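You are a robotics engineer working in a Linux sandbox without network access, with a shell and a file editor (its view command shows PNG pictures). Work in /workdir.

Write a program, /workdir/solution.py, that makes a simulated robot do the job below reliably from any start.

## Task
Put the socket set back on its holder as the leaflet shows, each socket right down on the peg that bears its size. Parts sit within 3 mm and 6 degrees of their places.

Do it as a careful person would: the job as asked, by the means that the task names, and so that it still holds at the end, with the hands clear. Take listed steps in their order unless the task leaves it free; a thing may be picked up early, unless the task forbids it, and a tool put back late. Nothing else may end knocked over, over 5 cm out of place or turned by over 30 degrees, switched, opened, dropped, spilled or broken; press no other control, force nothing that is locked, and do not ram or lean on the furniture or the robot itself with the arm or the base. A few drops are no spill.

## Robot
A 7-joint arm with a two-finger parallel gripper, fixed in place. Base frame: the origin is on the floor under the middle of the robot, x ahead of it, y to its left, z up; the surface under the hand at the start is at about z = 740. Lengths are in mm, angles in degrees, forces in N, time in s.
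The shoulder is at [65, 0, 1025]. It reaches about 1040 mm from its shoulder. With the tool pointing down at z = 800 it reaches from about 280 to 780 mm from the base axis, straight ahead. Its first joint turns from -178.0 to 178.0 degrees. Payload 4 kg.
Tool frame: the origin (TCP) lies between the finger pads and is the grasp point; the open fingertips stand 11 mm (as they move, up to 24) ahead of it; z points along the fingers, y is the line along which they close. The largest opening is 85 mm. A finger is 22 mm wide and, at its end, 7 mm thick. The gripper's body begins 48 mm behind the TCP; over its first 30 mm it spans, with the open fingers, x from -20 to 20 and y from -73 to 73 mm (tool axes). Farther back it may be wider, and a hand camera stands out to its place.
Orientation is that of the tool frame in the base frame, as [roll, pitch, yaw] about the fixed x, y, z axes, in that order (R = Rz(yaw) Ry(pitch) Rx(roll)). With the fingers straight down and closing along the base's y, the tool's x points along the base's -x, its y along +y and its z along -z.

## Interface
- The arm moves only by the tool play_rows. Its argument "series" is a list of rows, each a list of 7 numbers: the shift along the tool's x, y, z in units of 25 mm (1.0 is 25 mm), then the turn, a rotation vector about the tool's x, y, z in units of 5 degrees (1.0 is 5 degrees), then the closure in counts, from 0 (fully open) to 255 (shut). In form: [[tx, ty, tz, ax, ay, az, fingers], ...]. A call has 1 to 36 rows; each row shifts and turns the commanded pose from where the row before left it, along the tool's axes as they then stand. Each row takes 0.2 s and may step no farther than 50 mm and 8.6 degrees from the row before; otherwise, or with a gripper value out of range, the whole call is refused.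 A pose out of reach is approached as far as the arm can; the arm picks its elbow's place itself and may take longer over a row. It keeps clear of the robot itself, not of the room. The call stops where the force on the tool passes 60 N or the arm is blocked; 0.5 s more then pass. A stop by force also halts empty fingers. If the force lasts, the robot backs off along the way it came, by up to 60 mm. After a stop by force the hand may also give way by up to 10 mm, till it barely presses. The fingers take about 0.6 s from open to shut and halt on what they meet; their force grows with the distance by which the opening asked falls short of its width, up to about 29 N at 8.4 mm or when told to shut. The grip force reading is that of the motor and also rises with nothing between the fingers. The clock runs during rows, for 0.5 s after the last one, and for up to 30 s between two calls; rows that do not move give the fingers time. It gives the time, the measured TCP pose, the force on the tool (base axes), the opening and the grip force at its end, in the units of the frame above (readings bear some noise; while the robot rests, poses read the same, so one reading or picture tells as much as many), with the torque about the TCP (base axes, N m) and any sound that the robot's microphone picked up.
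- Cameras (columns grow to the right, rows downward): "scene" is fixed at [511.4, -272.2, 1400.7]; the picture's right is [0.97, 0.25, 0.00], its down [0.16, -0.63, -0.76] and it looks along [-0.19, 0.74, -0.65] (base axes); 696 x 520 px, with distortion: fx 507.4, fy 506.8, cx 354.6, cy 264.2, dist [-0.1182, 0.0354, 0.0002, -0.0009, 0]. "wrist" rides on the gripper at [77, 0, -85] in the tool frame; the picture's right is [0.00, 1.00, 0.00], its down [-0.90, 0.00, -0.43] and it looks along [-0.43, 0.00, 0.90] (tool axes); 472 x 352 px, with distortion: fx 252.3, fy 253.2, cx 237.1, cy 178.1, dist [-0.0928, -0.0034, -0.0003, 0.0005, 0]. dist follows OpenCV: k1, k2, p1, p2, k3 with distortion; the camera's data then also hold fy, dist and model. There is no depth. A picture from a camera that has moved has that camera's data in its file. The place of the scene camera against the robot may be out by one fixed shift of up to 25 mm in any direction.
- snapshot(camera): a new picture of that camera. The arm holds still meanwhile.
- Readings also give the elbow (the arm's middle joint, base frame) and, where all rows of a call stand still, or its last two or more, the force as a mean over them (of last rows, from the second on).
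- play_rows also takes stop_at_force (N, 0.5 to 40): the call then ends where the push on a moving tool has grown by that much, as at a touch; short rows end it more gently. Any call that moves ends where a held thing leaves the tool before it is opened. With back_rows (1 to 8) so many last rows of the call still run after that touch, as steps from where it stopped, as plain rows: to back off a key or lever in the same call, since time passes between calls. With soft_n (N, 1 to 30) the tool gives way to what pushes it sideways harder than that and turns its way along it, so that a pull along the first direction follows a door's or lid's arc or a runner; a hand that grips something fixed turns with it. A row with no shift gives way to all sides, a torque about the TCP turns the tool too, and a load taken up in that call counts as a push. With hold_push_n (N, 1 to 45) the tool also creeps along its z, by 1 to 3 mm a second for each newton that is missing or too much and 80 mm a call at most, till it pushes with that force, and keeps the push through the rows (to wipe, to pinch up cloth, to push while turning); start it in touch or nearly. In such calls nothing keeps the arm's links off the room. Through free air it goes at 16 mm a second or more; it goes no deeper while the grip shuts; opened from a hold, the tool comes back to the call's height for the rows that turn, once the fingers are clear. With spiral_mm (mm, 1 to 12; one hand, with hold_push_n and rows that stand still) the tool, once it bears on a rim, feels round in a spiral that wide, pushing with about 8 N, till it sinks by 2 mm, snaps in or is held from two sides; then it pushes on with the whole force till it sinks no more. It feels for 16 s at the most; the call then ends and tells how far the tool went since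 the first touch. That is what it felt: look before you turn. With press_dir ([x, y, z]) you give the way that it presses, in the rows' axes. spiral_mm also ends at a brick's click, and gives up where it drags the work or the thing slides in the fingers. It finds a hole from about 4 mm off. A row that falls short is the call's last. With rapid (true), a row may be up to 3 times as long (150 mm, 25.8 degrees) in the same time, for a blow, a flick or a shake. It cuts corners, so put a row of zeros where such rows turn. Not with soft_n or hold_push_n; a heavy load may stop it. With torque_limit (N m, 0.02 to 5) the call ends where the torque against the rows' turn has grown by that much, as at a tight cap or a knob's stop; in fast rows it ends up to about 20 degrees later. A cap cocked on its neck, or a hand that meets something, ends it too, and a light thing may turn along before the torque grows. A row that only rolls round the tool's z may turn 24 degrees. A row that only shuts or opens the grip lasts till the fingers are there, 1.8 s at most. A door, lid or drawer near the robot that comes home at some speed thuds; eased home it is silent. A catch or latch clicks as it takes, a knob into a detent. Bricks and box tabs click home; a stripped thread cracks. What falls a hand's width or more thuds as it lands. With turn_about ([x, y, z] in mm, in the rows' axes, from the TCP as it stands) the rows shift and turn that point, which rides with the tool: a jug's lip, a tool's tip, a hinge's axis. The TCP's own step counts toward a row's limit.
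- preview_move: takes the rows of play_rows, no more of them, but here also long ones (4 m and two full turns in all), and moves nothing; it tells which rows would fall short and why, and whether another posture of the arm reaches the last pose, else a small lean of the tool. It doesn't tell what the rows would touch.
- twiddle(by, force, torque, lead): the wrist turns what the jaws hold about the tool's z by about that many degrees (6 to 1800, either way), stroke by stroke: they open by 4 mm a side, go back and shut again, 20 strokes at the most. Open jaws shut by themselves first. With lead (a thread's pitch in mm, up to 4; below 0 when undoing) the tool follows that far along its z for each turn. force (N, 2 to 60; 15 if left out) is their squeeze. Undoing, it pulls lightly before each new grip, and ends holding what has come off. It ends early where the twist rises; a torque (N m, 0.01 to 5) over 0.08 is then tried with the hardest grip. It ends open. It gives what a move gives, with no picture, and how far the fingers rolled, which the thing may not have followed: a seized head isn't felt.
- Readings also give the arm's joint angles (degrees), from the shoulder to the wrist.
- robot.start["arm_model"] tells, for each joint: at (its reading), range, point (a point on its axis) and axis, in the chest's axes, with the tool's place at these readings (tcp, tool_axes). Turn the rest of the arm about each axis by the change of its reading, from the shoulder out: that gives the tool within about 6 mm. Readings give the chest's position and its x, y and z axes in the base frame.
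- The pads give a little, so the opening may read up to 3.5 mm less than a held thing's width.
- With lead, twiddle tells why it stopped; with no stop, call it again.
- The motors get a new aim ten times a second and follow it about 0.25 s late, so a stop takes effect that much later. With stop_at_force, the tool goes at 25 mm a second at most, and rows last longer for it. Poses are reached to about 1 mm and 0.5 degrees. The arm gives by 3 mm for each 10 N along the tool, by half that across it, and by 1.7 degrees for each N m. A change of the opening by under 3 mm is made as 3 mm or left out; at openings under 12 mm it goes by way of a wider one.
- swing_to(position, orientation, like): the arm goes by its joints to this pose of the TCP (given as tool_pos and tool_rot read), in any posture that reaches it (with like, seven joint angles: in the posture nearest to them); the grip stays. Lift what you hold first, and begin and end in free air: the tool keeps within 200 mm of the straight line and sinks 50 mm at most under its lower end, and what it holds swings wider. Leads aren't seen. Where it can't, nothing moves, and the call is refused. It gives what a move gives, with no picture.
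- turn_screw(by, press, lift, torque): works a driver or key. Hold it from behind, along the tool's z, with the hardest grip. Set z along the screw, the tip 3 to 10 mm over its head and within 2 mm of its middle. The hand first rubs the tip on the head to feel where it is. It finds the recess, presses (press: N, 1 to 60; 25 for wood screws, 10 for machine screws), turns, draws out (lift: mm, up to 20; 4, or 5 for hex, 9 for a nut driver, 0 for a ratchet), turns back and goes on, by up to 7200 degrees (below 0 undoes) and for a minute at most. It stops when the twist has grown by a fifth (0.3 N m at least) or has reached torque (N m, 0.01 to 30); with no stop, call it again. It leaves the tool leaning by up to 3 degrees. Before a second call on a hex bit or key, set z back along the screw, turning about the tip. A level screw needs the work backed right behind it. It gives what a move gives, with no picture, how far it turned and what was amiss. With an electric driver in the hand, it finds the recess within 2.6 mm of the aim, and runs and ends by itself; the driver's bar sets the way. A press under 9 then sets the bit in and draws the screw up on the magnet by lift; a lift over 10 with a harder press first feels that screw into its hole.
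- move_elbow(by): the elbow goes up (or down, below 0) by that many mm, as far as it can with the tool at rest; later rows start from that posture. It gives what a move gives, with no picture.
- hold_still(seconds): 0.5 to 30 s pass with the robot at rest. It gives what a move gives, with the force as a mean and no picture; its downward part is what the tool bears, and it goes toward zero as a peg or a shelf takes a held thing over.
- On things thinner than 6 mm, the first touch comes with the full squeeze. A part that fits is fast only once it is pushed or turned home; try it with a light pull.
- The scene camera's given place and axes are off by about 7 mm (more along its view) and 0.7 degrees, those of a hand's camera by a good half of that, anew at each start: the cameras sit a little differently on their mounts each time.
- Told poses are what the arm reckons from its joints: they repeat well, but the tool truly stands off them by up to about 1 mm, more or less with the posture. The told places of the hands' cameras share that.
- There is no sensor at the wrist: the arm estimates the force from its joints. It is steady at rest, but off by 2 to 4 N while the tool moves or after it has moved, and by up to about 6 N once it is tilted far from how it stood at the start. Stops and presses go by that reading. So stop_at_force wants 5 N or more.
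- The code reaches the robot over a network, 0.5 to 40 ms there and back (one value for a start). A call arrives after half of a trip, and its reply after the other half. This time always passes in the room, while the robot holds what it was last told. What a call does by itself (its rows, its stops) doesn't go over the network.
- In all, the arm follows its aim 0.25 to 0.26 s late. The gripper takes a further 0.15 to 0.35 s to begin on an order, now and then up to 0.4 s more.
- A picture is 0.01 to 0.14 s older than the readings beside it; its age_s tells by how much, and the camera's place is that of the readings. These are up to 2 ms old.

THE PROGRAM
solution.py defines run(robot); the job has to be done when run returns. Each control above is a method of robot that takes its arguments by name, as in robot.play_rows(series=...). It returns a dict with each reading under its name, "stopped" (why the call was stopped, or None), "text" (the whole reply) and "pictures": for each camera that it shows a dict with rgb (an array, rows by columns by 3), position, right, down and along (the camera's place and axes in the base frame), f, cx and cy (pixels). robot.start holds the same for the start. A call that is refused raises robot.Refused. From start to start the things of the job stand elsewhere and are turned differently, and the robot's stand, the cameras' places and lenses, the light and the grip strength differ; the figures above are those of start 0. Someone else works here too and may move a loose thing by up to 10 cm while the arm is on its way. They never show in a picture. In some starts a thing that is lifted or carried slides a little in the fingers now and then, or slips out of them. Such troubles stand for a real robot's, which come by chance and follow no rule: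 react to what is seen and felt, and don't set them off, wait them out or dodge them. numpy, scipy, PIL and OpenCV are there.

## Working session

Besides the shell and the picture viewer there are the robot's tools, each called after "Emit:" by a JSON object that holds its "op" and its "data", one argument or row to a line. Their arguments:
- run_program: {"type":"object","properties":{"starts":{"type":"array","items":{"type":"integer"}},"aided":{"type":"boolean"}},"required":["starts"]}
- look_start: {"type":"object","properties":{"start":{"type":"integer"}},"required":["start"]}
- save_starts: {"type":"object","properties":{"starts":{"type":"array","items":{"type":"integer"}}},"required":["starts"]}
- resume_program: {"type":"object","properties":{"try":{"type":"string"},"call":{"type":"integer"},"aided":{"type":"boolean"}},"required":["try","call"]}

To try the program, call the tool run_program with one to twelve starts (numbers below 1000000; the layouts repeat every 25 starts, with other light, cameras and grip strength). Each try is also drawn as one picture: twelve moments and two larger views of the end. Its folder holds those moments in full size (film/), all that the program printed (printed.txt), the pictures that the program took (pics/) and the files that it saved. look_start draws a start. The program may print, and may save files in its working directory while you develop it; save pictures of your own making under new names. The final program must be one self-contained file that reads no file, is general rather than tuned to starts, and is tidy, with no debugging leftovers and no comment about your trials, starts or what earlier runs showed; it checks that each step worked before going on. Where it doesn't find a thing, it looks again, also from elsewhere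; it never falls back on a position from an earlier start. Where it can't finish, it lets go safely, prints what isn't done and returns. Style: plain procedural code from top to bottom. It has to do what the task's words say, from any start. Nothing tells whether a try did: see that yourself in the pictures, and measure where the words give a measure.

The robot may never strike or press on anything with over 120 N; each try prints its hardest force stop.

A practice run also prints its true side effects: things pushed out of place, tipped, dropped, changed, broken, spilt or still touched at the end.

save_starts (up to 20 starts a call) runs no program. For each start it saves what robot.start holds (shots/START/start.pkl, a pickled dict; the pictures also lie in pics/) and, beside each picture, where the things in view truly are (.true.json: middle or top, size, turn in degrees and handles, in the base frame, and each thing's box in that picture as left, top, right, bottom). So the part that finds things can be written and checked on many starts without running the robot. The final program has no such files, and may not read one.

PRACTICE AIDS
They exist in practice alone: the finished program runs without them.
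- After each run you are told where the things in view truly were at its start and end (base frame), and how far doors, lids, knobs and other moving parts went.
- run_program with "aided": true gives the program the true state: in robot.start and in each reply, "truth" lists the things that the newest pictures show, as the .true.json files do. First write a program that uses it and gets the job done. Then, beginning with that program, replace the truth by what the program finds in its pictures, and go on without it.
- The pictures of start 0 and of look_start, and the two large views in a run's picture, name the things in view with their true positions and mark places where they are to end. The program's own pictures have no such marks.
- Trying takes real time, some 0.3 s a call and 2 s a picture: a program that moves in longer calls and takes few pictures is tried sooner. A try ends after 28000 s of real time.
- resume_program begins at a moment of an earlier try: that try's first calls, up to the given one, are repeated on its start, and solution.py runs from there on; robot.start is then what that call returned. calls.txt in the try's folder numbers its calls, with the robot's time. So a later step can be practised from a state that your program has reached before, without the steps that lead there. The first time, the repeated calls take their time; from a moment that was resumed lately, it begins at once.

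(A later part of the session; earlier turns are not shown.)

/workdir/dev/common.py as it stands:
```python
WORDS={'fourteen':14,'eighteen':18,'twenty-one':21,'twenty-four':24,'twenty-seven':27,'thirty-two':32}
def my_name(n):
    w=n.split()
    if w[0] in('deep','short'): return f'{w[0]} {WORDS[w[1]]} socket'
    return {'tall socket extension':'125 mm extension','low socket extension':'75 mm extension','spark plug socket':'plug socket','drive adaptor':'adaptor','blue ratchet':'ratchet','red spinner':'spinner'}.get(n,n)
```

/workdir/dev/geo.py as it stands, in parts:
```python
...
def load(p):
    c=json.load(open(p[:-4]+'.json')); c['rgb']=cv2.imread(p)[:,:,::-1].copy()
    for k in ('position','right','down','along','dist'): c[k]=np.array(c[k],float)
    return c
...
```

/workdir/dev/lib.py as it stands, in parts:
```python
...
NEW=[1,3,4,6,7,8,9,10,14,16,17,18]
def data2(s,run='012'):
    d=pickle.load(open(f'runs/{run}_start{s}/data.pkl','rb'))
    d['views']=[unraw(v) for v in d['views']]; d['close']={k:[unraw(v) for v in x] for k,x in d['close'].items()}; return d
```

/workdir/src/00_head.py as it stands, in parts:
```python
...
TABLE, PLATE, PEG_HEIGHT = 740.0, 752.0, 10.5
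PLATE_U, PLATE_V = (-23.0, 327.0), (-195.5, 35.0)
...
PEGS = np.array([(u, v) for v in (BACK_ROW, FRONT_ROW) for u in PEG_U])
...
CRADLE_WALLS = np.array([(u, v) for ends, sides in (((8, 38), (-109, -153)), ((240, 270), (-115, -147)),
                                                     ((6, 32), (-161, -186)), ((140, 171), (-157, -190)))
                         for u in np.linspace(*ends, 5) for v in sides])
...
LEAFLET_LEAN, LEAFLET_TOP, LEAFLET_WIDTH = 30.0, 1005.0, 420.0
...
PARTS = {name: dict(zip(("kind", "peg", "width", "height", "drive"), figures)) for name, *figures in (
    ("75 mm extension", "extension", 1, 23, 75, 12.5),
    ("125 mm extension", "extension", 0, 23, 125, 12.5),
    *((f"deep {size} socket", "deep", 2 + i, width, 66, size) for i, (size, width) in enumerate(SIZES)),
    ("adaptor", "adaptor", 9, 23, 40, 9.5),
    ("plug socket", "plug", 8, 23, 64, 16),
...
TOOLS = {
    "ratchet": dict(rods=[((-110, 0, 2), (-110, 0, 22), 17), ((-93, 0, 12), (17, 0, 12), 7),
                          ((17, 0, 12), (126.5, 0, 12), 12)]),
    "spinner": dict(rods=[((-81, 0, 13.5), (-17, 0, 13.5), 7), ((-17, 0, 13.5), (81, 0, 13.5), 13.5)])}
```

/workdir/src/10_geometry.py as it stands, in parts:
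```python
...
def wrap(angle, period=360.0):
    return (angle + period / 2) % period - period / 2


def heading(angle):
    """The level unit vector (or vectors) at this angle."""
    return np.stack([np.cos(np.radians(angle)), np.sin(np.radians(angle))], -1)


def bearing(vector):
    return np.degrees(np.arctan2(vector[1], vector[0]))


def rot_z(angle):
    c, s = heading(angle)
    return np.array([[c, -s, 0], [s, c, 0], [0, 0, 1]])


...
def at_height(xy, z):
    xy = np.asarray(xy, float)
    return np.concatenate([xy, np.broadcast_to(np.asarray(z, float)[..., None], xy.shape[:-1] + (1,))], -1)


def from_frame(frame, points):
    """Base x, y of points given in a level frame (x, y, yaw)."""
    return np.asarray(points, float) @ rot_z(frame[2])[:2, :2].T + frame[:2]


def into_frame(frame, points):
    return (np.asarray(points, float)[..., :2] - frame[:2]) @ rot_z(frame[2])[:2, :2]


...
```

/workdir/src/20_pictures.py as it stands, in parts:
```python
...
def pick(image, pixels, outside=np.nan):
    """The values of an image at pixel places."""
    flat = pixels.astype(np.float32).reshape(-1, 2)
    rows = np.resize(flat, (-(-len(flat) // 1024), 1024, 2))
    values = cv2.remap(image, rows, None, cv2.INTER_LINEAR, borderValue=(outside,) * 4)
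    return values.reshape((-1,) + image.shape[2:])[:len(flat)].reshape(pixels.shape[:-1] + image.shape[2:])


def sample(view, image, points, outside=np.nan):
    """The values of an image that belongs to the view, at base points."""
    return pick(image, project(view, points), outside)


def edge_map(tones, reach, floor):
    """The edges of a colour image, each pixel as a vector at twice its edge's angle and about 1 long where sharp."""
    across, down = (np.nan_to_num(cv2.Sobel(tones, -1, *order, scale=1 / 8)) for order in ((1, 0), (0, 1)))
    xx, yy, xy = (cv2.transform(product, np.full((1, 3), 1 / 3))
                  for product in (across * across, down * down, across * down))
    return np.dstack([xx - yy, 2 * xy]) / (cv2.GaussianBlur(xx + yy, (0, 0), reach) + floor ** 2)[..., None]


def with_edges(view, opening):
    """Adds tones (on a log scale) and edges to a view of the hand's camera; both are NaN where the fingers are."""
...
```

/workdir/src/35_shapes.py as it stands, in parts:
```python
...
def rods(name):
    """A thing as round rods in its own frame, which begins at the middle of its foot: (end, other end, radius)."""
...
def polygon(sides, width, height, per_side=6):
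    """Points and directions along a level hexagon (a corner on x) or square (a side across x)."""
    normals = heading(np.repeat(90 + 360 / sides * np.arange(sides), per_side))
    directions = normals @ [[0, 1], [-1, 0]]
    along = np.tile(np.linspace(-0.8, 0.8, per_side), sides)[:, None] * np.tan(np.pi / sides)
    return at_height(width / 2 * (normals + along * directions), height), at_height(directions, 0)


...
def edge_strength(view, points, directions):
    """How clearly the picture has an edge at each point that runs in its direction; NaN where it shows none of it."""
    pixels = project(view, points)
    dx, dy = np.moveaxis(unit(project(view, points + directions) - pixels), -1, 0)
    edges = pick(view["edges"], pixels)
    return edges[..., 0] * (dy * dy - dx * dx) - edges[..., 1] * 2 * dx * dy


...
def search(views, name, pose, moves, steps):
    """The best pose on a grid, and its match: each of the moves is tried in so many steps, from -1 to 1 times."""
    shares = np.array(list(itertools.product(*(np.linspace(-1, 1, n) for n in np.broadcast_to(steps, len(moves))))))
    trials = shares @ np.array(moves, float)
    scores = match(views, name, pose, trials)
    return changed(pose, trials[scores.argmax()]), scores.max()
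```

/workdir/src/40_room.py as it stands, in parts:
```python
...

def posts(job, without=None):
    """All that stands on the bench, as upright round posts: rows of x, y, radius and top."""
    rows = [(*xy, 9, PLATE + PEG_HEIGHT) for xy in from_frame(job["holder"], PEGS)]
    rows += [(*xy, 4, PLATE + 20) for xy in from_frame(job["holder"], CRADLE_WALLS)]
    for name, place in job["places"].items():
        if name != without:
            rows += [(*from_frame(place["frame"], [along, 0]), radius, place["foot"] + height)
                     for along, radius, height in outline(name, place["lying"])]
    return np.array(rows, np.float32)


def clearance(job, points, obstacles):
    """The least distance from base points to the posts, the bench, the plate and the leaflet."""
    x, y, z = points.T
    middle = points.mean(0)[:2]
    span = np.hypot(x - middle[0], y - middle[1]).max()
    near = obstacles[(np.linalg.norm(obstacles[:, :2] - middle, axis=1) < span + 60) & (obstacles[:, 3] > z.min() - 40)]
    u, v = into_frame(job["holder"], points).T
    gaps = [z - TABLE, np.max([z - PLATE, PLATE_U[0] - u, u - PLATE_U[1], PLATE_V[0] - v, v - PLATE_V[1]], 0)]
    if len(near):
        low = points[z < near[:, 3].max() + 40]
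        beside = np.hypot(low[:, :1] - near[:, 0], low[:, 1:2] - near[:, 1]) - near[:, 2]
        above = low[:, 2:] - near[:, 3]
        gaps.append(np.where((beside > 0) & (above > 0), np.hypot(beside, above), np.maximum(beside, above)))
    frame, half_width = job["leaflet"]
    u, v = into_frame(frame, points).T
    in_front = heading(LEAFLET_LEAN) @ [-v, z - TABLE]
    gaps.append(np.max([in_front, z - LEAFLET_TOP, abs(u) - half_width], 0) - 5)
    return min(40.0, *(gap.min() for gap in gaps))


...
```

View /tmp/v.png

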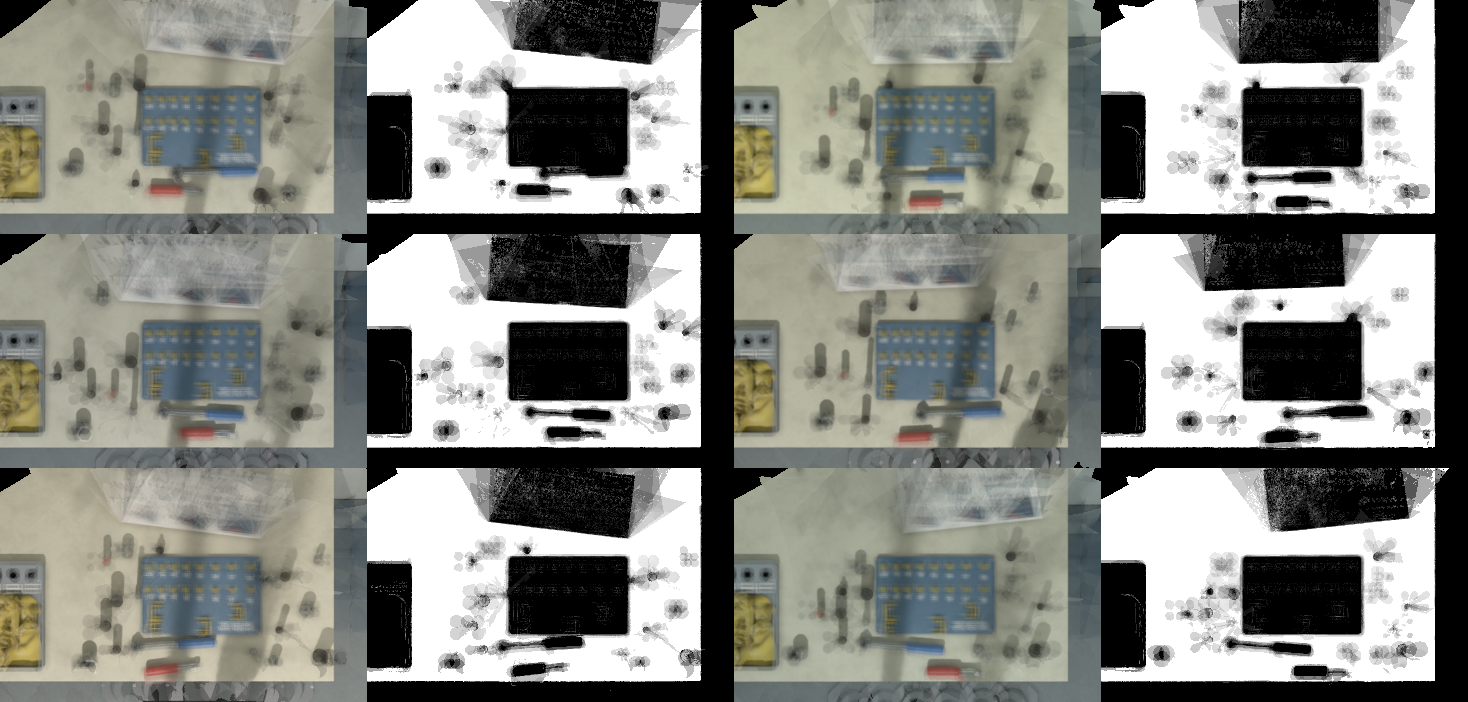

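```bash
cd /workdir && cat > src/36_find.py <<'EOF'


# ---------------------------------------------------------------- finding things in many views at once

def level_grid(job, low, high, grain):
    """Base x, y of a grid whose columns and rows run along the holder's u and v."""
    return from_frame(job["holder"], np.dstack(np.meshgrid(*(np.arange(a, b, grain) for a, b in zip(low, high)))))


def on_plate(job, points, margin=0.0):
    u, v = np.moveaxis(into_frame(job["holder"], points), -1, 0)
    return np.max([PLATE_U[0] - u, u - PLATE_U[1], PLATE_V[0] - v, v - PLATE_V[1]], 0) < margin


def colours(views, grid, z):
    """What each view shows of a grid at a level; NaN where it shows nothing."""
    return np.exp([sample(view, view["tones"], at_height(grid, z)) for view in views]) - 15


def bench_colour(job, views):
    """The bench's warmth and brightness, taken round the holder."""
    grid = level_grid(job, (-180, -250), (480, 90), 6)
    seen = colours(views, grid, TABLE)[:, ~on_plate(job, grid, 5)]
    seen = seen[np.isfinite(seen[..., 0])]
    return np.median((seen[:, 0] - seen[:, 2]) / (seen[:, 0] + seen[:, 2] + 1)), np.median(seen)


def bare_share(job, views, grid):
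    """For each place, the share of the views of it that show the bare bench; 1 where there is none."""
    seen = colours(views, grid, TABLE)
    warm, bright = job["bench colour"]
    other = (abs((seen[..., 0] - seen[..., 2]) / (seen[..., 0] + seen[..., 2] + 1) - warm) > 0.05)
    other |= seen.mean(-1) < 0.3 * bright
    return (1 - other.sum(0) / np.maximum(np.isfinite(seen[..., 0]).sum(0), 1)).astype(np.float32)


def find_leaflet(job, grid, bare, grain):
    """The level frame in the middle of the leaflet's lower edge, or None."""
    offsets = np.dstack(np.meshgrid(*[np.arange(-90, 91) * grain] * 2))
    behind = into_frame(job["holder"], grid)[..., 1] > PLATE_V[1] + 10
    best, best_score = None, 0.55
    for yaw in range(-25, 26):
        u, v = np.moveaxis(into_frame(np.array([0, 0, yaw]), offsets), -1, 0)
        inside = (abs(u) < LEAFLET_WIDTH / 2) & (v > 0) & (v < 24)
        around = (abs(u) < LEAFLET_WIDTH / 2 + 24) & (abs(v) < 24) & ~inside
        scores = cv2.filter2D(bare, -1, (around / around.sum() - inside / inside.sum()).astype(np.float32)) * behind
        if scores.max() > best_score:
            best, best_score = np.r_[grid.reshape(-1, 2)[scores.argmax()], job["holder"][2] + yaw], scores.max()
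    return best


def map_bench(job, views):
    """Notes the leaflet, the rims of other big things on the bench, and the places that are well inside its edges."""
    grain = 3.0
    grid = level_grid(job, (-460, -420), (660, 280), grain)
    job["bench colour"] = bench_colour(job, views)
    bare = bare_share(job, views, grid)
    leaflet = find_leaflet(job, grid, bare, grain)
    if leaflet is None:
        return False
    job["leaflet"] = leaflet, LEAFLET_WIDTH / 2 + 5
    seen = np.isfinite(colours(views, grid, TABLE)[..., 0]).any(0)
    bench = cv2.morphologyEx(((bare > 0.5) & seen).astype(np.uint8), cv2.MORPH_OPEN, np.ones((7, 7)))
    cv2.fillConvexPoly(bench, cv2.convexHull(cv2.findNonZero(bench)), 1)
    u, v = np.moveaxis(into_frame(leaflet, grid), -1, 0)
    open_bench = (bench > 0) & ~on_plate(job, grid, 6) & ((v < -6) | (abs(u) > LEAFLET_WIDTH / 2 + 6))
    big = cv2.morphologyEx(((bare < 0.3) & open_bench).astype(np.uint8), cv2.MORPH_OPEN, np.ones((25, 25)))
    job["clutter"] = grid[(big > 0) & (cv2.erode(big, np.ones((3, 3))) == 0)][::2]
    job["bench"] = dict(grid=grid, inset=grain * cv2.distanceTransform((open_bench & (big == 0)).astype(np.uint8),
                                                                        cv2.DIST_L2, 5), grain=grain)
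    return True


def inset(job, points):
    """How far places lie inside the open bench: from its edges, the plate, the leaflet and other big things."""
    bench = job["bench"]
    cells = (into_frame(job["holder"], points) - into_frame(job["holder"], bench["grid"][0, 0])) / bench["grain"]
    return pick(bench["inset"], cells, 0.0)


def focus(views, grid, z, grain):
    """The mean of the views' edges on a grid at a level: only what lies at that level stays sharp."""
    total, count = 0, 0.7
    for view in views:
        tones = sample(view, view["tones"], at_height(grid, z))
        total = total + edge_map(tones, 2 / grain, 0.03 * grain)
        count = count + np.isfinite(tones[..., :1])
    return (total / count).astype(np.float32)


def ring_strength(edges, radius, grain):
    x, y = np.meshgrid(*[np.arange(-int(radius / grain) - 3, int(radius / grain) + 4) * grain] * 2)
    weights = np.exp(-(np.hypot(x, y) - radius) ** 2 / 1.3)
    kernel = weights / weights.sum() * np.exp(2j * np.arctan2(y, x))
    return cv2.filter2D(edges[..., 0], -1, kernel.real) + cv2.filter2D(edges[..., 1], -1, kernel.imag)


def peaks(scores, grid, count):
    """The places of the highest peaks of a map."""
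    tops = (scores == cv2.dilate(scores, np.ones((15, 15)))) & (scores > 0.12)
    return grid[tops][np.argsort(-scores[tops])[:count]]


def views_of(views, point, count=8):
    """The nearest of the views that show a point."""
    showing = [view for view in views if np.isfinite(sample(view, view["tones"], point[None])).all()]
    return sorted(showing, key=lambda view: np.linalg.norm(view["position"] - point))[:count]


def fit_upright(views, name, pose, reach):
    """The pose and the match of a part that stands within `reach` of a pose, turned any way."""
    x, y, spin = np.eye(7)[[0, 1, 6]]
    half_turn = 45 if PARTS[name]["kind"] in ("extension", "adaptor") else 30
    pose, _ = search(views, name, pose, [reach * x, reach * y, half_turn * 5 / 6 * spin], (5, 5, 6))
    return search(views, name, pose, [reach / 3 * x, reach / 3 * y, half_turn / 6 * spin], 3)


def find_upright(job, views, names, low, high):
    """Poses of those of the named parts that stand within a box of the holder's frame."""
    grain = 1.25
    grid = level_grid(job, low, high, grain)
    free = inset(job, grid) > 0
    for name, pose in job["places"].items():
        if name not in names:
            for x, y, radius, _ in posts_of(name, pose):
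                free &= np.hypot(grid[..., 0] - x, grid[..., 1] - y) > radius + 6
    edges = functools.cache(lambda height: focus(views, grid, TABLE + height, grain))
    spots, kinds = [], []
    for name in names:
        kind, _, width, height, drive = PARTS[name].values()
        rings = {"extension": [(height, 6.8), (25, 10.8), (25, 8)], "adaptor": [(height, 5.3), (25, 11.3)]}.get(
            kind, [(height, width / 2), (height, 0.525 * drive)])
        scores = np.mean([ring_strength(edges(z), radius, grain) for z, radius in rings], 0) * free
        for spot in peaks(scores, grid, 14 if kind == "extension" else 6):
            if not any(abs(height - other) < 3 and np.linalg.norm(spot - known) < 8
                       for known, other in zip(spots, kinds)):
                spots.append(spot)
                kinds.append(height)
    scores, poses = np.zeros((len(names), len(spots))), {}
    for spot, height in zip(spots, kinds):
        column = next(i for i, other in enumerate(spots) if np.linalg.norm(other - spot) < 16)
        showing = views_of(views, at_height(spot, TABLE + height), 6)
        for row, name in enumerate(names):
            if abs(PARTS[name]["height"] - height) < 3 and len(showing) > 1:
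                pose, score = fit_upright(showing, name, (at_height(spot, TABLE), np.eye(3)), 2.4)
                if score > scores[row, column]:
                    scores[row, column], poses[row, column] = score, pose
    return {names[row]: poses[row, column] + (scores[row, column], np.sort(scores[row])[-2])
            for row, column in zip(*linear_sum_assignment(-scores))
            if scores[row, column] > 0.42}


def fit_tool(views, name, pose, reach):
    """The pose and the match of a tool that lies within `reach` of a pose."""
    along, across = np.eye(7)[:2] @ np.pad(pose[1].T, (0, 4))
    for scale in (1, 0.3):
        pose, _ = search(views, name, pose, [scale * reach * across, scale * reach / 2 * np.eye(7)[5]], 9)
        pose, score = search(views, name, pose, [scale * reach * along], 17)
    return pose, score


def find_tool(job, views, name, low, high):
    """The pose of a tool that lies within a box of the holder's frame, found by its handle's colour, or None."""
    grain = 2.0
    grid = level_grid(job, low, high, grain)
    seen = colours(views, grid, TABLE + 13)
    mean = np.nansum(seen, 0) / np.maximum(np.isfinite(seen).sum(0), 1) + 5
    tint = np.log(mean[..., TOOLS[name]["channel"]] / mean[..., 1]) + TOOLS[name]["cast"] * job["bench colour"][0]
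    mask = cv2.morphologyEx((tint > TOOLS[name]["tint"]).astype(np.uint8), cv2.MORPH_OPEN, np.ones((5, 5)))
    count, labels = cv2.connectedComponents(mask)
    start, end, radius = rods(name)[-1]
    best, best_score = None, 0.3
    for label in range(1, count):
        middle, sides, angle = cv2.minAreaRect(grid[labels == label].astype(np.float32))
        if abs(max(sides) - (end - start)[0]) > 25 or min(sides) > 2 * radius + 16:
            continue
        foot = PLATE if on_plate(job, np.array(middle)) else TABLE
        showing = views_of(views, at_height(middle, foot), 6)
        for yaw in angle + 90 * (sides[1] > sides[0]) + np.array([0, 180]):
            pose = at_height(middle - heading(yaw) * (start + end)[0] / 2, foot), rot_z(yaw)
            pose, score = fit_tool(showing, name, pose, 8)
            print('  ',name,round(score,2),np.round(sides))
            if score > best_score:
                best, best_score = pose, score
    return best
EOF
python - <<'EOF'
s=open('src/00_head.py').read()
s=s.replace('''((17, 0, 12), (126.5, 0, 12), 12)]),''','''((17, 0, 12), (126.5, 0, 12), 12)], channel=2, cast=1.0, tint=0.36),''')
s=s.replace('''(81, 0, 13.5), 13.5)])}''','''(81, 0, 13.5), 13.5)],
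                    channel=0, cast=-1.0, tint=0.4)}''')
open('src/00_head.py','w').write(s)
s=open('src/40_room.py').read()
a=s.index('def posts('); b=s.index('def clearance')
s=s[:a]+'''def posts_of(name, pose):
    """A thing as upright round posts: rows of x, y, radius and top."""
    rows = []
    pieces = rods(name)
    if name in PARTS and pieces[-1][1][2] < PARTS[name]["height"]:
        pieces = pieces + [(pieces[-1][1], np.array([0, 0, PARTS[name]["height"]]), 0.65 * PARTS[name]["drive"])]
    for a, b, radius in pieces:
        a, b = pose[0] + pose[1] @ a, pose[0] + pose[1] @ b
        level = np.linalg.norm((b - a)[:2])
        if level < 3:
            rows.append((*b[:2], radius, max(a[2], b[2]) + 14 * (name in TOOLS)))
        else:
            rows += [(x, y, radius, z + radius) for x, y, z in np.linspace(a, b, 2 + int(level / 5))]
    return rows


def posts(job, without=None):
    """All that stands on the bench, as posts."""
    rows = [(*xy, 8.5, PLATE + PEG_HEIGHT) for xy in from_frame(job["holder"], PEGS)]
    rows += [(*xy, 4, PLATE + 20) for xy in from_frame(job["holder"], CRADLE_WALLS)]
    rows += [(*xy, 5, TABLE + CLUTTER_HEIGHT) for xy in job["clutter"]]
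    for name, pose in job["places"].items():
        if name != without:
            rows += posts_of(name, pose)
    return np.array(rows, np.float32)


'''+s[b:]
open('src/40_room.py','w').write(s)
EOF
cat > /tmp/a.py <<'EOF'
exec(open('dev/lib.py').read())
import multiprocessing as mp
cv2.setNumThreads(1)
def one(s):
    t=time.time()
    d=data2(s); views=[with_edges(v,85) for v in d['views']]
    job=dict(holder=d['holder'],places={})
    ok=map_bench(job,views); t1=time.time()
    out=f"{s} leaflet {into_frame(d['holder'],job['leaflet'][0])} {job['leaflet'][0][2]-d['holder'][2]:.0f} clutter {len(job['clutter'])} "
    for n in TOOLS:
        p=find_tool(job,views,n,(-330,-380),(600,230))
        if p is not None: job['places'][n]=p; out+=f"{n} {p[0][:2].round(1)} {bearing(p[1][:,0]):.1f} "
    t2=time.time()
    f=find_upright(job,views,list(PARTS),(-330,-380),(600,230))
    err={n:(np.linalg.norm(f[n][0][:2]-d['T'][n]['centre'][:2]) if n in f else 999) for n in PARTS}
    out+=f"\n   max err {max(err.values()):.1f} bad {[(n,round(e)) for n,e in err.items() if e>2.5]} ext {[np.round(f[n][2:],2) for n in f if n.endswith(('sion','tor'))]} min {min(x[2] for x in f.values()):.2f} t {t1-t:.0f} {t2-t1:.0f} {time.time()-t2:.0f}"
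    return out
with mp.Pool(2) as P:
    for o in P.map(one,NEW): print(o)
EOF
OMP_NUM_THREADS=1 python /tmp/a.py > /tmp/o.txt; grep -v '^   [rs]' /tmp/o.txt; grep '^   [rs]' /tmp/o.txt | tr -d '\n' | tr -s ' '
```

```text
1 leaflet [197. 129.] -6 clutter 111 ratchet [258.9 344.2] -43.5 spinner [140.8 385.3] 134.5 
   max err 3.2 bad [('deep 24 socket', 3), ('deep 27 socket', 3)] ext [array([0.96, 0.45]), array([0.7 , 0.32]), array([0.81, 0.6 ])] min 0.68 t 3 1 13
3 leaflet [182. 129.] 6 clutter 129 ratchet [373.7  29.6] -91.0 spinner [311.9  17.1] 96.1 
   max err 3.6 bad [('deep 27 socket', 4)] ext [array([0.6 , 0.39]), array([0.79, 0.24]), array([0.68, 0.57])] min 0.57 t 1 1 11
4 leaflet [173. 111.] 1 clutter 119 ratchet [296.6 352.5] -44.0 spinner [276.9 273.5] 137.0 
   max err 999.0 bad [('deep 14 socket', 569), ('plug socket', 570), ('short 14 socket', 76), ('short 18 socket', 252), ('short 21 socket', 453), ('short 24 socket', 480), ('short 27 socket', 493), ('short 32 socket', 999)] ext [array([0.57, 0.46]), array([0.63, 0.35]), array([0.63, 0.45])] min 0.57 t 2 1 13
6 leaflet [206. 111.] -11 clutter 114 ratchet [315.6 344. ] -47.7 spinner [199.8 341.8] -47.7 
   max err 723.7 bad [('deep 32 socket', 4), ('short 27 socket', 724)] ext [array([0.75, 0.42]), array([0.88, 0.4 ]), array([0.67, 0.48])] min 0.66 t 2 1 11
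7 leaflet [119.  90.] -3 clutter 116 ratchet [286.2 356.5] -48.2 spinner [260.2 303.5] 135.3 
   max err 526.7 bad [('deep 27 socket', 527), ('deep 32 socket', 525), ('short 21 socket', 3)] ext [array([0.71, 0.47]), array([0.83, 0.34]), array([0.67, 0.56])] min 0.53 t 1 1 11
8 leaflet [182. 117.] 8 clutter 116 ratchet [234.  353.9] -41.5 spinner [115.5 377.9] 142.7 
   max err 2.3 bad [] ext [array([0.63, 0.42]), array([0.64, 0.27]), array([0.78, 0.58])] min 0.62 t 1 1 12
9 leaflet [ 68. 135.] 2 clutter 109 ratchet [232.2 343.1] -42.7 spinner [113.4 362.8] 138.7 
   max err 698.7 bad [('short 27 socket', 695), ('short 32 socket', 699)] ext [array([0.55, 0.42]), array([0.6 , 0.35]), array([0.68, 0.54])] min 0.42 t 2 1 11
10 leaflet [ 89. 135.] -1 clutter 115 ratchet [321.  336.1] -44.3 spinner [261.1 303.2] 128.1 
   max err 5.9 bad [('deep 32 socket', 6)] ext [array([0.8 , 0.43]), array([0.79, 0.41]), array([0.75, 0.48])] min 0.61 t 1 1 12
14 leaflet [122. 114.] -7 clutter 79 ratchet [365.4 133. ] -86.6 spinner [293.2 134.8] 97.8 
   max err 2.5 bad [('deep 27 socket', 3)] ext [array([0.57, 0.51]), array([0.67, 0.32]), array([0.81, 0.57])] min 0.51 t 1 1 12
16 leaflet [263. 129.] 3 clutter 113 ratchet [371.8  57.4] -86.5 spinner [307.4 110.2] 85.2 
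   max err 4.8 bad [('deep 32 socket', 5)] ext [array([0.64, 0.47]), array([0.85, 0.39]), array([0.62, 0.46])] min 0.57 t 1 1 13
17 leaflet [272. 129.] 6 clutter 112 ratchet [253.5 394.4] -49.9 spinner [313.3 232.6] 135.4 
   max err 534.8 bad [('deep 27 socket', 535), ('deep 32 socket', 530), ('short 32 socket', 4)] ext [array([0.75, 0.44]), array([0.64, 0.39]), array([0.71, 0.55])] min 0.45 t 1 1 11
18 leaflet [245. 138.] 5 clutter 80 ratchet [118.3 474.3] -48.9 spinner [252.8 249.7] -34.7 
   max err 5.0 bad [('deep 32 socket', 5)] ext [array([0.65, 0.5 ]), array([0.77, 0.39]), array([0.73, 0.47])] min 0.56 t 1 1 14
 ratchet 0.52 [ 22. 106.] ratchet 0.8 [ 22. 106.] spinner 0.83 [28. 94.] spinner 0.67 [28. 94.] ratchet 0.47 [ 24. 108.] ratchet 0.91 [ 24. 108.] spinner 0.66 [29. 95.] spinner 0.88 [29. 95.] ratchet 0.48 [ 25. 109.] ratchet 0.9 [ 25. 109.] spinner 0.92 [28. 98.] spinner 0.75 [28. 98.] ratchet 0.44 [ 25. 107.] ratchet 0.83 [ 25. 107.] spinner 0.87 [29. 97.] spinner 0.68 [29. 97.] ratchet 0.46 [ 24. 108.] ratchet 0.94 [ 24. 108.] spinner 0.96 [29. 99.] spinner 0.77 [29. 99.] ratchet 0.45 [ 25. 109.] ratchet 0.74 [ 25. 109.] spinner 0.94 [97. 30.] spinner 0.7 [97. 30.]
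```

```bash
cd /workdir && python - <<'EOF'
s=open('src/36_find.py').read()
a=s.index('    spots, kinds = [], []'); b=s.index('def fit_tool')
s=s[:a]+'''    spots, scores, poses = [], np.zeros((len(names), 14 * len(names))), {}
    for row, name in enumerate(names):
        kind, _, width, height, drive = PARTS[name].values()
        rings = {"extension": [(height, 6.8), (25, 10.8), (25, 8)], "adaptor": [(height, 5.3), (25, 11.3)]}.get(
            kind, [(height, width / 2), (height, 0.525 * drive)])
        strength = np.mean([ring_strength(edges(z), radius, grain) for z, radius in rings], 0) * free
        for spot in peaks(strength, grid, 14 if kind == "extension" else 9):
            showing = views_of(views, at_height(spot, TABLE + height), 6)
            if len(showing) > 1:
                spots.append(spot)
                column = next(i for i, other in enumerate(spots) if np.linalg.norm(other - spot) < 24)
                pose, score = fit_upright(showing, name, (at_height(spot, TABLE), np.eye(3)), 2.4)
                if score > scores[row, column]:
                    scores[row, column], poses[row, column] = score, pose
    return {names[row]: poses[row, column] + (scores[row, column], np.sort(scores[row])[-2])
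            for row, column in zip(*linear_sum_assignment(-scores))
            if scores[row, column] > 0.42}


'''+s[b:]
s=s.replace("np.ones((15, 15)))) & (scores > 0.12)","np.ones((31, 31)))) & (scores > 0.12)")
s=s.replace("            print('  ',name,round(score,2),np.round(sides))\n","")
open('src/36_find.py','w').write(s)
EOF
OMP_NUM_THREADS=1 python /tmp/a.py | grep max
```

```text
   max err 2.3 bad [] ext [array([0.96, 0.45]), array([0.7 , 0.32]), array([0.81, 0.6 ])] min 0.69 t 2 1 10
   max err 1.7 bad [] ext [array([0.6 , 0.39]), array([0.79, 0.24]), array([0.68, 0.57])] min 0.60 t 1 1 11
   max err 569.3 bad [('deep 14 socket', 569), ('plug socket', 569)] ext [array([0.57, 0.46]), array([0.63, 0.35]), array([0.63, 0.45])] min 0.56 t 2 1 13
   max err 2.0 bad [] ext [array([0.75, 0.42]), array([0.88, 0.4 ]), array([0.67, 0.48])] min 0.67 t 2 1 12
   max err 1.1 bad [] ext [array([0.71, 0.47]), array([0.83, 0.34]), array([0.67, 0.56])] min 0.67 t 2 1 11
   max err 1.4 bad [] ext [array([0.63, 0.42]), array([0.64, 0.27]), array([0.78, 0.58])] min 0.62 t 2 1 10
   max err 2.2 bad [] ext [array([0.55, 0.42]), array([0.6 , 0.35]), array([0.68, 0.54])] min 0.55 t 1 1 12
   max err 1.4 bad [] ext [array([0.8 , 0.43]), array([0.79, 0.41]), array([0.75, 0.48])] min 0.75 t 1 1 11
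   max err 1.6 bad [] ext [array([0.57, 0.51]), array([0.67, 0.32]), array([0.81, 0.57])] min 0.57 t 1 1 9
   max err 1.4 bad [] ext [array([0.64, 0.47]), array([0.85, 0.39]), array([0.62, 0.46])] min 0.62 t 1 1 10
   max err 2.3 bad [] ext [array([0.75, 0.44]), array([0.64, 0.39]), array([0.71, 0.55])] min 0.64 t 1 1 9
   max err 1.4 bad [] ext [array([0.65, 0.5 ]), array([0.77, 0.39]), array([0.73, 0.47])] min 0.65 t 1 1 10
```

```bash
cd /workdir && cat > /tmp/b.py <<'EOF'
exec(open('dev/lib.py').read())
import multiprocessing as mp
cv2.setNumThreads(1)
names=list(PARTS)
def shade(views,n,pose,bright):
    p=PARTS[n]; r,z={'extension':(9.7,26),'adaptor':(10,24)}.get(p['kind'],(p['width']/4+p['drive']*.28,p['height']))
    pts=at_height(r*heading(np.arange(0,360,20)),z)@pose[1].T+pose[0]
    return (np.exp(np.nanmedian([sample(v,v['tones'],pts) for v in views]))-15)/bright
def one(s):
    d=data2(s); views=[with_edges(v,85) for v in d['views']]; job=dict(holder=d['holder']); b=bench_colour(job,views)[1]
    R={}
    for n in names:
        t=d['CT'][n]; c=np.array(t['centre'][:2]); vs=[with_edges(v,85) for v in d['close'][n]]
        pose,sc=fit_upright(vs,n,(at_height(c+[1.3,-1.1],TABLE),np.eye(3)),3)
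        x,y,sp=np.eye(7)[[0,1,6]]
        for k in (1,.4): pose,sc=search(vs,n,pose,[.6*k*x,.6*k*y,4*k*sp],5)
        per=90 if PARTS[n]['kind'] in('extension','adaptor') else 60
        others=[fit_upright(vs,m,pose,2)[1] for m in names if m!=n and abs(PARTS[m]['width']-PARTS[n]['width'])<7 and abs(PARTS[m]['height']-PARTS[n]['height'])<13]
        c0=d['T'][n]['centre'][:2]
        R[n]=(*(pose[0][:2]-c),wrap(bearing(pose[1][:,0])-t['yaw'],per),sc,max(others+[0]),shade(vs,n,pose,b),shade(views_of(views,at_height(c0,790),6),n,(at_height(c0,TABLE),np.eye(3)),b),*pose[0][:2],bearing(pose[1][:,0]))
    return R
with mp.Pool(2) as P: Rs=P.map(one,NEW)
pickle.dump(Rs,open('cache/fits.pkl','wb'))
for n in names:
    a=np.array([R[n] for R in Rs])
    print(f'{n[:9]:9} pos rms {np.sqrt((a[:,:2]**2).mean()):.2f} max {abs(a[:,:2]).max():.1f} yaw rms {np.sqrt((a[:,2]**2).mean()):.1f} max {abs(a[:,2]).max():.1f} score {a[:,3].min():.2f}-{a[:,3].max():.2f} other {a[:,4].max():.2f} margin {(a[:,3]-a[:,4]).min():.2f} shade close {a[:,5].min():.2f}-{a[:,5].max():.2f} far {a[:,6].min():.2f}-{a[:,6].max():.2f}')
EOF
time OMP_NUM_THREADS=1 python /tmp/b.py
```

```text
75 mm ext pos rms 0.69 max 1.4 yaw rms 2.1 max 3.8 score 0.50-0.85 other 0.39 margin 0.20 shade close 0.40-0.59 far 0.41-0.69
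125 mm ex pos rms 0.65 max 1.8 yaw rms 0.8 max 1.5 score 0.64-0.95 other 0.00 margin 0.64 shade close 0.45-0.63 far 0.62-0.83
deep 14 s pos rms 0.68 max 1.6 yaw rms 1.0 max 2.8 score 0.83-1.49 other 0.83 margin 0.21 shade close 0.09-0.17 far 0.17-0.36
deep 18 s pos rms 0.60 max 1.6 yaw rms 1.1 max 1.8 score 0.81-1.19 other 0.75 margin 0.17 shade close 0.16-0.26 far 0.32-0.50
deep 21 s pos rms 0.47 max 0.9 yaw rms 1.0 max 2.0 score 0.88-1.15 other 0.71 margin 0.21 shade close 0.11-0.25 far 0.17-0.37
deep 24 s pos rms 0.58 max 1.6 yaw rms 0.6 max 1.0 score 0.87-1.24 other 0.69 margin 0.22 shade close 0.17-0.29 far 0.25-0.52
deep 27 s pos rms 0.56 max 1.1 yaw rms 0.8 max 1.8 score 0.97-1.27 other 0.69 margin 0.31 shade close 0.16-0.27 far 0.24-0.40
deep 32 s pos rms 0.59 max 1.1 yaw rms 0.9 max 1.6 score 0.65-1.29 other 0.67 margin 0.32 shade close 0.08-0.62 far 0.17-0.56
adaptor   pos rms 0.55 max 1.5 yaw rms 1.2 max 2.5 score 0.84-1.15 other 0.59 margin 0.36 shade close 0.14-0.21 far 0.25-0.38
plug sock pos rms 0.64 max 1.7 yaw rms 0.3 max 0.8 score 0.71-1.09 other 0.84 margin 0.01 shade close 0.54-0.76 far 0.72-0.91
short 14  pos rms 0.66 max 2.0 yaw rms 0.8 max 1.6 score 0.66-1.25 other 0.59 margin 0.07 shade close 0.46-0.63 far 0.67-0.86
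short 18  pos rms 0.62 max 1.1 yaw rms 0.5 max 1.0 score 0.75-1.27 other 0.74 margin 0.15 shade close 0.52-0.67 far 0.58-0.80
short 21  pos rms 0.52 max 1.3 yaw rms 0.5 max 1.0 score 0.98-1.35 other 0.69 margin 0.31 shade close 0.48-0.68 far 0.61-1.26
short 24  pos rms 0.55 max 1.7 yaw rms 0.4 max 1.0 score 0.89-1.29 other 0.71 margin 0.19 shade close 0.50-0.69 far 0.71-0.94
short 27  pos rms 0.70 max 1.4 yaw rms 0.5 max 1.0 score 0.80-1.36 other 0.71 margin 0.16 shade close 0.43-0.59 far 0.57-0.82
short 32  pos rms 0.57 max 1.4 yaw rms 0.6 max 1.0 score 0.99-1.35 other 0.66 margin 0.37 shade close 0.55-0.79 far 0.67-0.93
real	0m25.533s
user	0m47.884s
sys	0m1.564s
```

```bash
cd /workdir && cat > /tmp/c.py <<'EOF'
exec(open('dev/lib.py').read())
Rs=pickle.load(open('cache/fits.pkl','rb'))
socks=[n for n in PARTS if PARTS[n]['kind'] in('deep','short','plug')]
D=[]
for s,R in zip(NEW,Rs):
    d=data2(s)
    for n in socks:
        x,y,yaw=R[n][7:]; t=d['CT'][n]['yaw']; yaw=t+wrap(yaw-t,60)
        vs=[with_edges(v,85) for v in d['close'][n][2:]]
        for v in vs: v['grey']=np.log(v['pixels'].mean(-1)+6)
        D.append((s,n,(at_height([x,y],TABLE),rot_z(yaw)),[{k:x for k,x in v.items() if k not in('pixels','rgb','tones')} for v in vs]))
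pickle.dump(D,open('cache/rim.pkl','wb'))
for kind in ('deep','short','plug'):
    print(kind)
    for z in (0,4,8,12,16,20,24,30,36):
        row=[]
        for w in (11,12,12.7,13.4,14,15,16):
            P=polygon(4,w,z,8)[0]
            vals=[np.nanmean(sample(v,v['grey'],P@pose[1].T+pose[0]))-np.nanmean(sample(v,v['grey'],P@(pose[1]@rot_z(45)).T+pose[0])) for s,n,pose,vs in D if PARTS[n]['kind']==kind and (kind=='plug' or PARTS[n]['drive']>20) for v in vs]
            row.append(np.mean(vals))
        print(z,np.array(row))
EOF
python /tmp/c.py
```

```text
deep
0 [-0.15  0.16  0.38  0.5   0.48  0.24 -0.07]
4 [-0.09  0.26  0.45  0.5   0.43  0.13 -0.15]
8 [-0.01  0.34  0.49  0.48  0.35  0.02 -0.21]
12 [ 0.09  0.42  0.5   0.42  0.24 -0.09 -0.24]
16 [ 0.19  0.47  0.48  0.33  0.12 -0.17 -0.25]
20 [ 0.28  0.49  0.43  0.22  0.01 -0.22 -0.23]
24 [ 0.36  0.48  0.34  0.1  -0.09 -0.23 -0.19]
30 [ 0.44  0.39  0.17 -0.07 -0.19 -0.22 -0.14]
36 [ 0.44  0.23 -0.01 -0.18 -0.22 -0.17 -0.08]
short
0 [-0.16  0.13  0.35  0.46  0.44  0.22 -0.06]
4 [-0.11  0.22  0.41  0.46  0.39  0.12 -0.13]
8 [-0.04  0.3   0.45  0.44  0.32  0.02 -0.19]
12 [ 0.05  0.38  0.46  0.38  0.22 -0.08 -0.21]
16 [ 0.15  0.43  0.44  0.3   0.11 -0.15 -0.22]
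20 [ 0.24  0.45  0.39  0.2   0.01 -0.19 -0.2 ]
24 [ 0.32  0.44  0.31  0.09 -0.09 -0.21 -0.17]
30 [ 0.4   0.36  0.15 -0.06 -0.17 -0.19 -0.11]
36 [ 0.4   0.21 -0.01 -0.15 -0.19 -0.15 -0.06]
plug
0 [-0.11  0.13  0.28  0.33  0.28  0.09 -0.06]
4 [-0.06  0.2   0.32  0.31  0.22  0.02 -0.09]
8 [ 0.    0.26  0.33  0.28  0.16 -0.03 -0.1 ]
12 [ 0.08  0.31  0.32  0.22  0.08 -0.07 -0.09]
16 [ 0.15  0.33  0.29  0.15  0.01 -0.09 -0.08]
20 [ 0.22  0.33  0.23  0.07 -0.05 -0.1  -0.05]
24 [ 0.28  0.3   0.16 -0.   -0.08 -0.08 -0.04]
30 [ 0.32  0.21  0.04 -0.08 -0.09 -0.05 -0.02]
36 [ 0.28  0.09 -0.05 -0.09 -0.07 -0.03 -0.01]
```

```bash
cd /workdir && cat > /tmp/c.py <<'EOF'
exec(open('dev/lib.py').read())
D=pickle.load(open('cache/rim.pkl','rb'))
def feats(n,pose,vs):
    out=[]
    for k in (0,60,120):
        R=pose[1]@rot_z(k); f=[]
        for w in (10,11,11.7,12.7):
            P,T=polygon(4,w,12,8)
            f.append(np.nanmean([edge_strength(v,P@R.T+pose[0],T@R.T) for v in vs]))
        for w in (10,12.7):
            P,T=polygon(4,w,12,8)
            f.append(np.nanmean([sample(v,v['grey'],P@R.T+pose[0]) for v in vs]))
        out.append(f)
    return np.array(out)
F=[feats(n,p,vs) for s,n,p,vs in D]
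for label,w in dict(e10=[1,0,0,0,0,0],e11=[0,1,0,0,0,0],e117=[0,0,1,0,0,0],e127=[0,0,0,1,0,0],g=[0,0,0,0,0,1],gd=[0,0,0,0,-1,1],mix=[0,1,1,0,-1,1]).items():
    res={}
    for (s,n,p,vs),f in zip(D,F):
        sc=f@w; res.setdefault(n,[]).append(sc[0]-sc[1:].max())
    print(f'{label:5}',' '.join(f'{n[0]}{PARTS[n]["drive"]}:{np.min(m):.2f}/{np.median(m):.2f}'.replace('0.','.') for n,m in res.items()))
EOF
python /tmp/c.py
```

```text
e10   d14:.46/.69 d18:.21/.77 d21:.35/.96 d24:.42/.82 d27:.71/.91 d32:-.07/.79 p16:.27/.67 s14:.20/.51 s18:.26/.60 s21:.50/.69 s24:-.11/.78 s27:.42/.66 s32:.65/.92
e11   d14:.51/.87 d18:.15/.88 d21:.17/.86 d24:.27/.94 d27:.35/.89 d32:.01/.75 p16:.13/.77 s14:.29/.55 s18:.25/.72 s21:.41/.75 s24:-.18/.86 s27:.24/.88 s32:.79/1.13
e117  d14:.29/.49 d18:.05/.52 d21:-.14/.39 d24:-.11/.43 d27:-.05/.39 d32:.08/.47 p16:-.02/.40 s14:.21/.39 s18:.07/.44 s21:.03/.41 s24:-.19/.54 s27:.00/.49 s32:.41/.71
e127  d14:-.21/-.06 d18:-.31/-.02 d21:-.33/.08 d24:-.26/.14 d27:-.19/.07 d32:.00/.16 p16:-.31/-.14 s14:-.07/.04 s18:-.10/.09 s21:-.14/.13 s24:-.13/.18 s27:.08/.13 s32:.01/.17
g     d14:.09/.18 d18:.10/.40 d21:.23/.44 d24:.24/.44 d27:.21/.48 d32:.06/.38 p16:.08/.30 s14:.08/.14 s18:.13/.40 s21:.25/.34 s24:-.04/.39 s27:.22/.40 s32:.22/.40
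gd    d14:.12/.33 d18:.07/.55 d21:.20/.62 d24:.25/.59 d27:.24/.68 d32:.05/.53 p16:.11/.43 s14:.07/.23 s18:.14/.54 s21:.31/.46 s24:-.01/.55 s27:.19/.57 s32:.28/.57
mix   d14:.94/1.67 d18:.33/1.95 d21:.30/1.81 d24:.41/1.94 d27:.55/2.08 d32:.14/1.80 p16:.22/1.60 s14:.56/1.25 s18:.46/1.75 s21:.75/1.65 s24:-.36/2.00 s27:.44/1.97 s32:1.61/2.39
```

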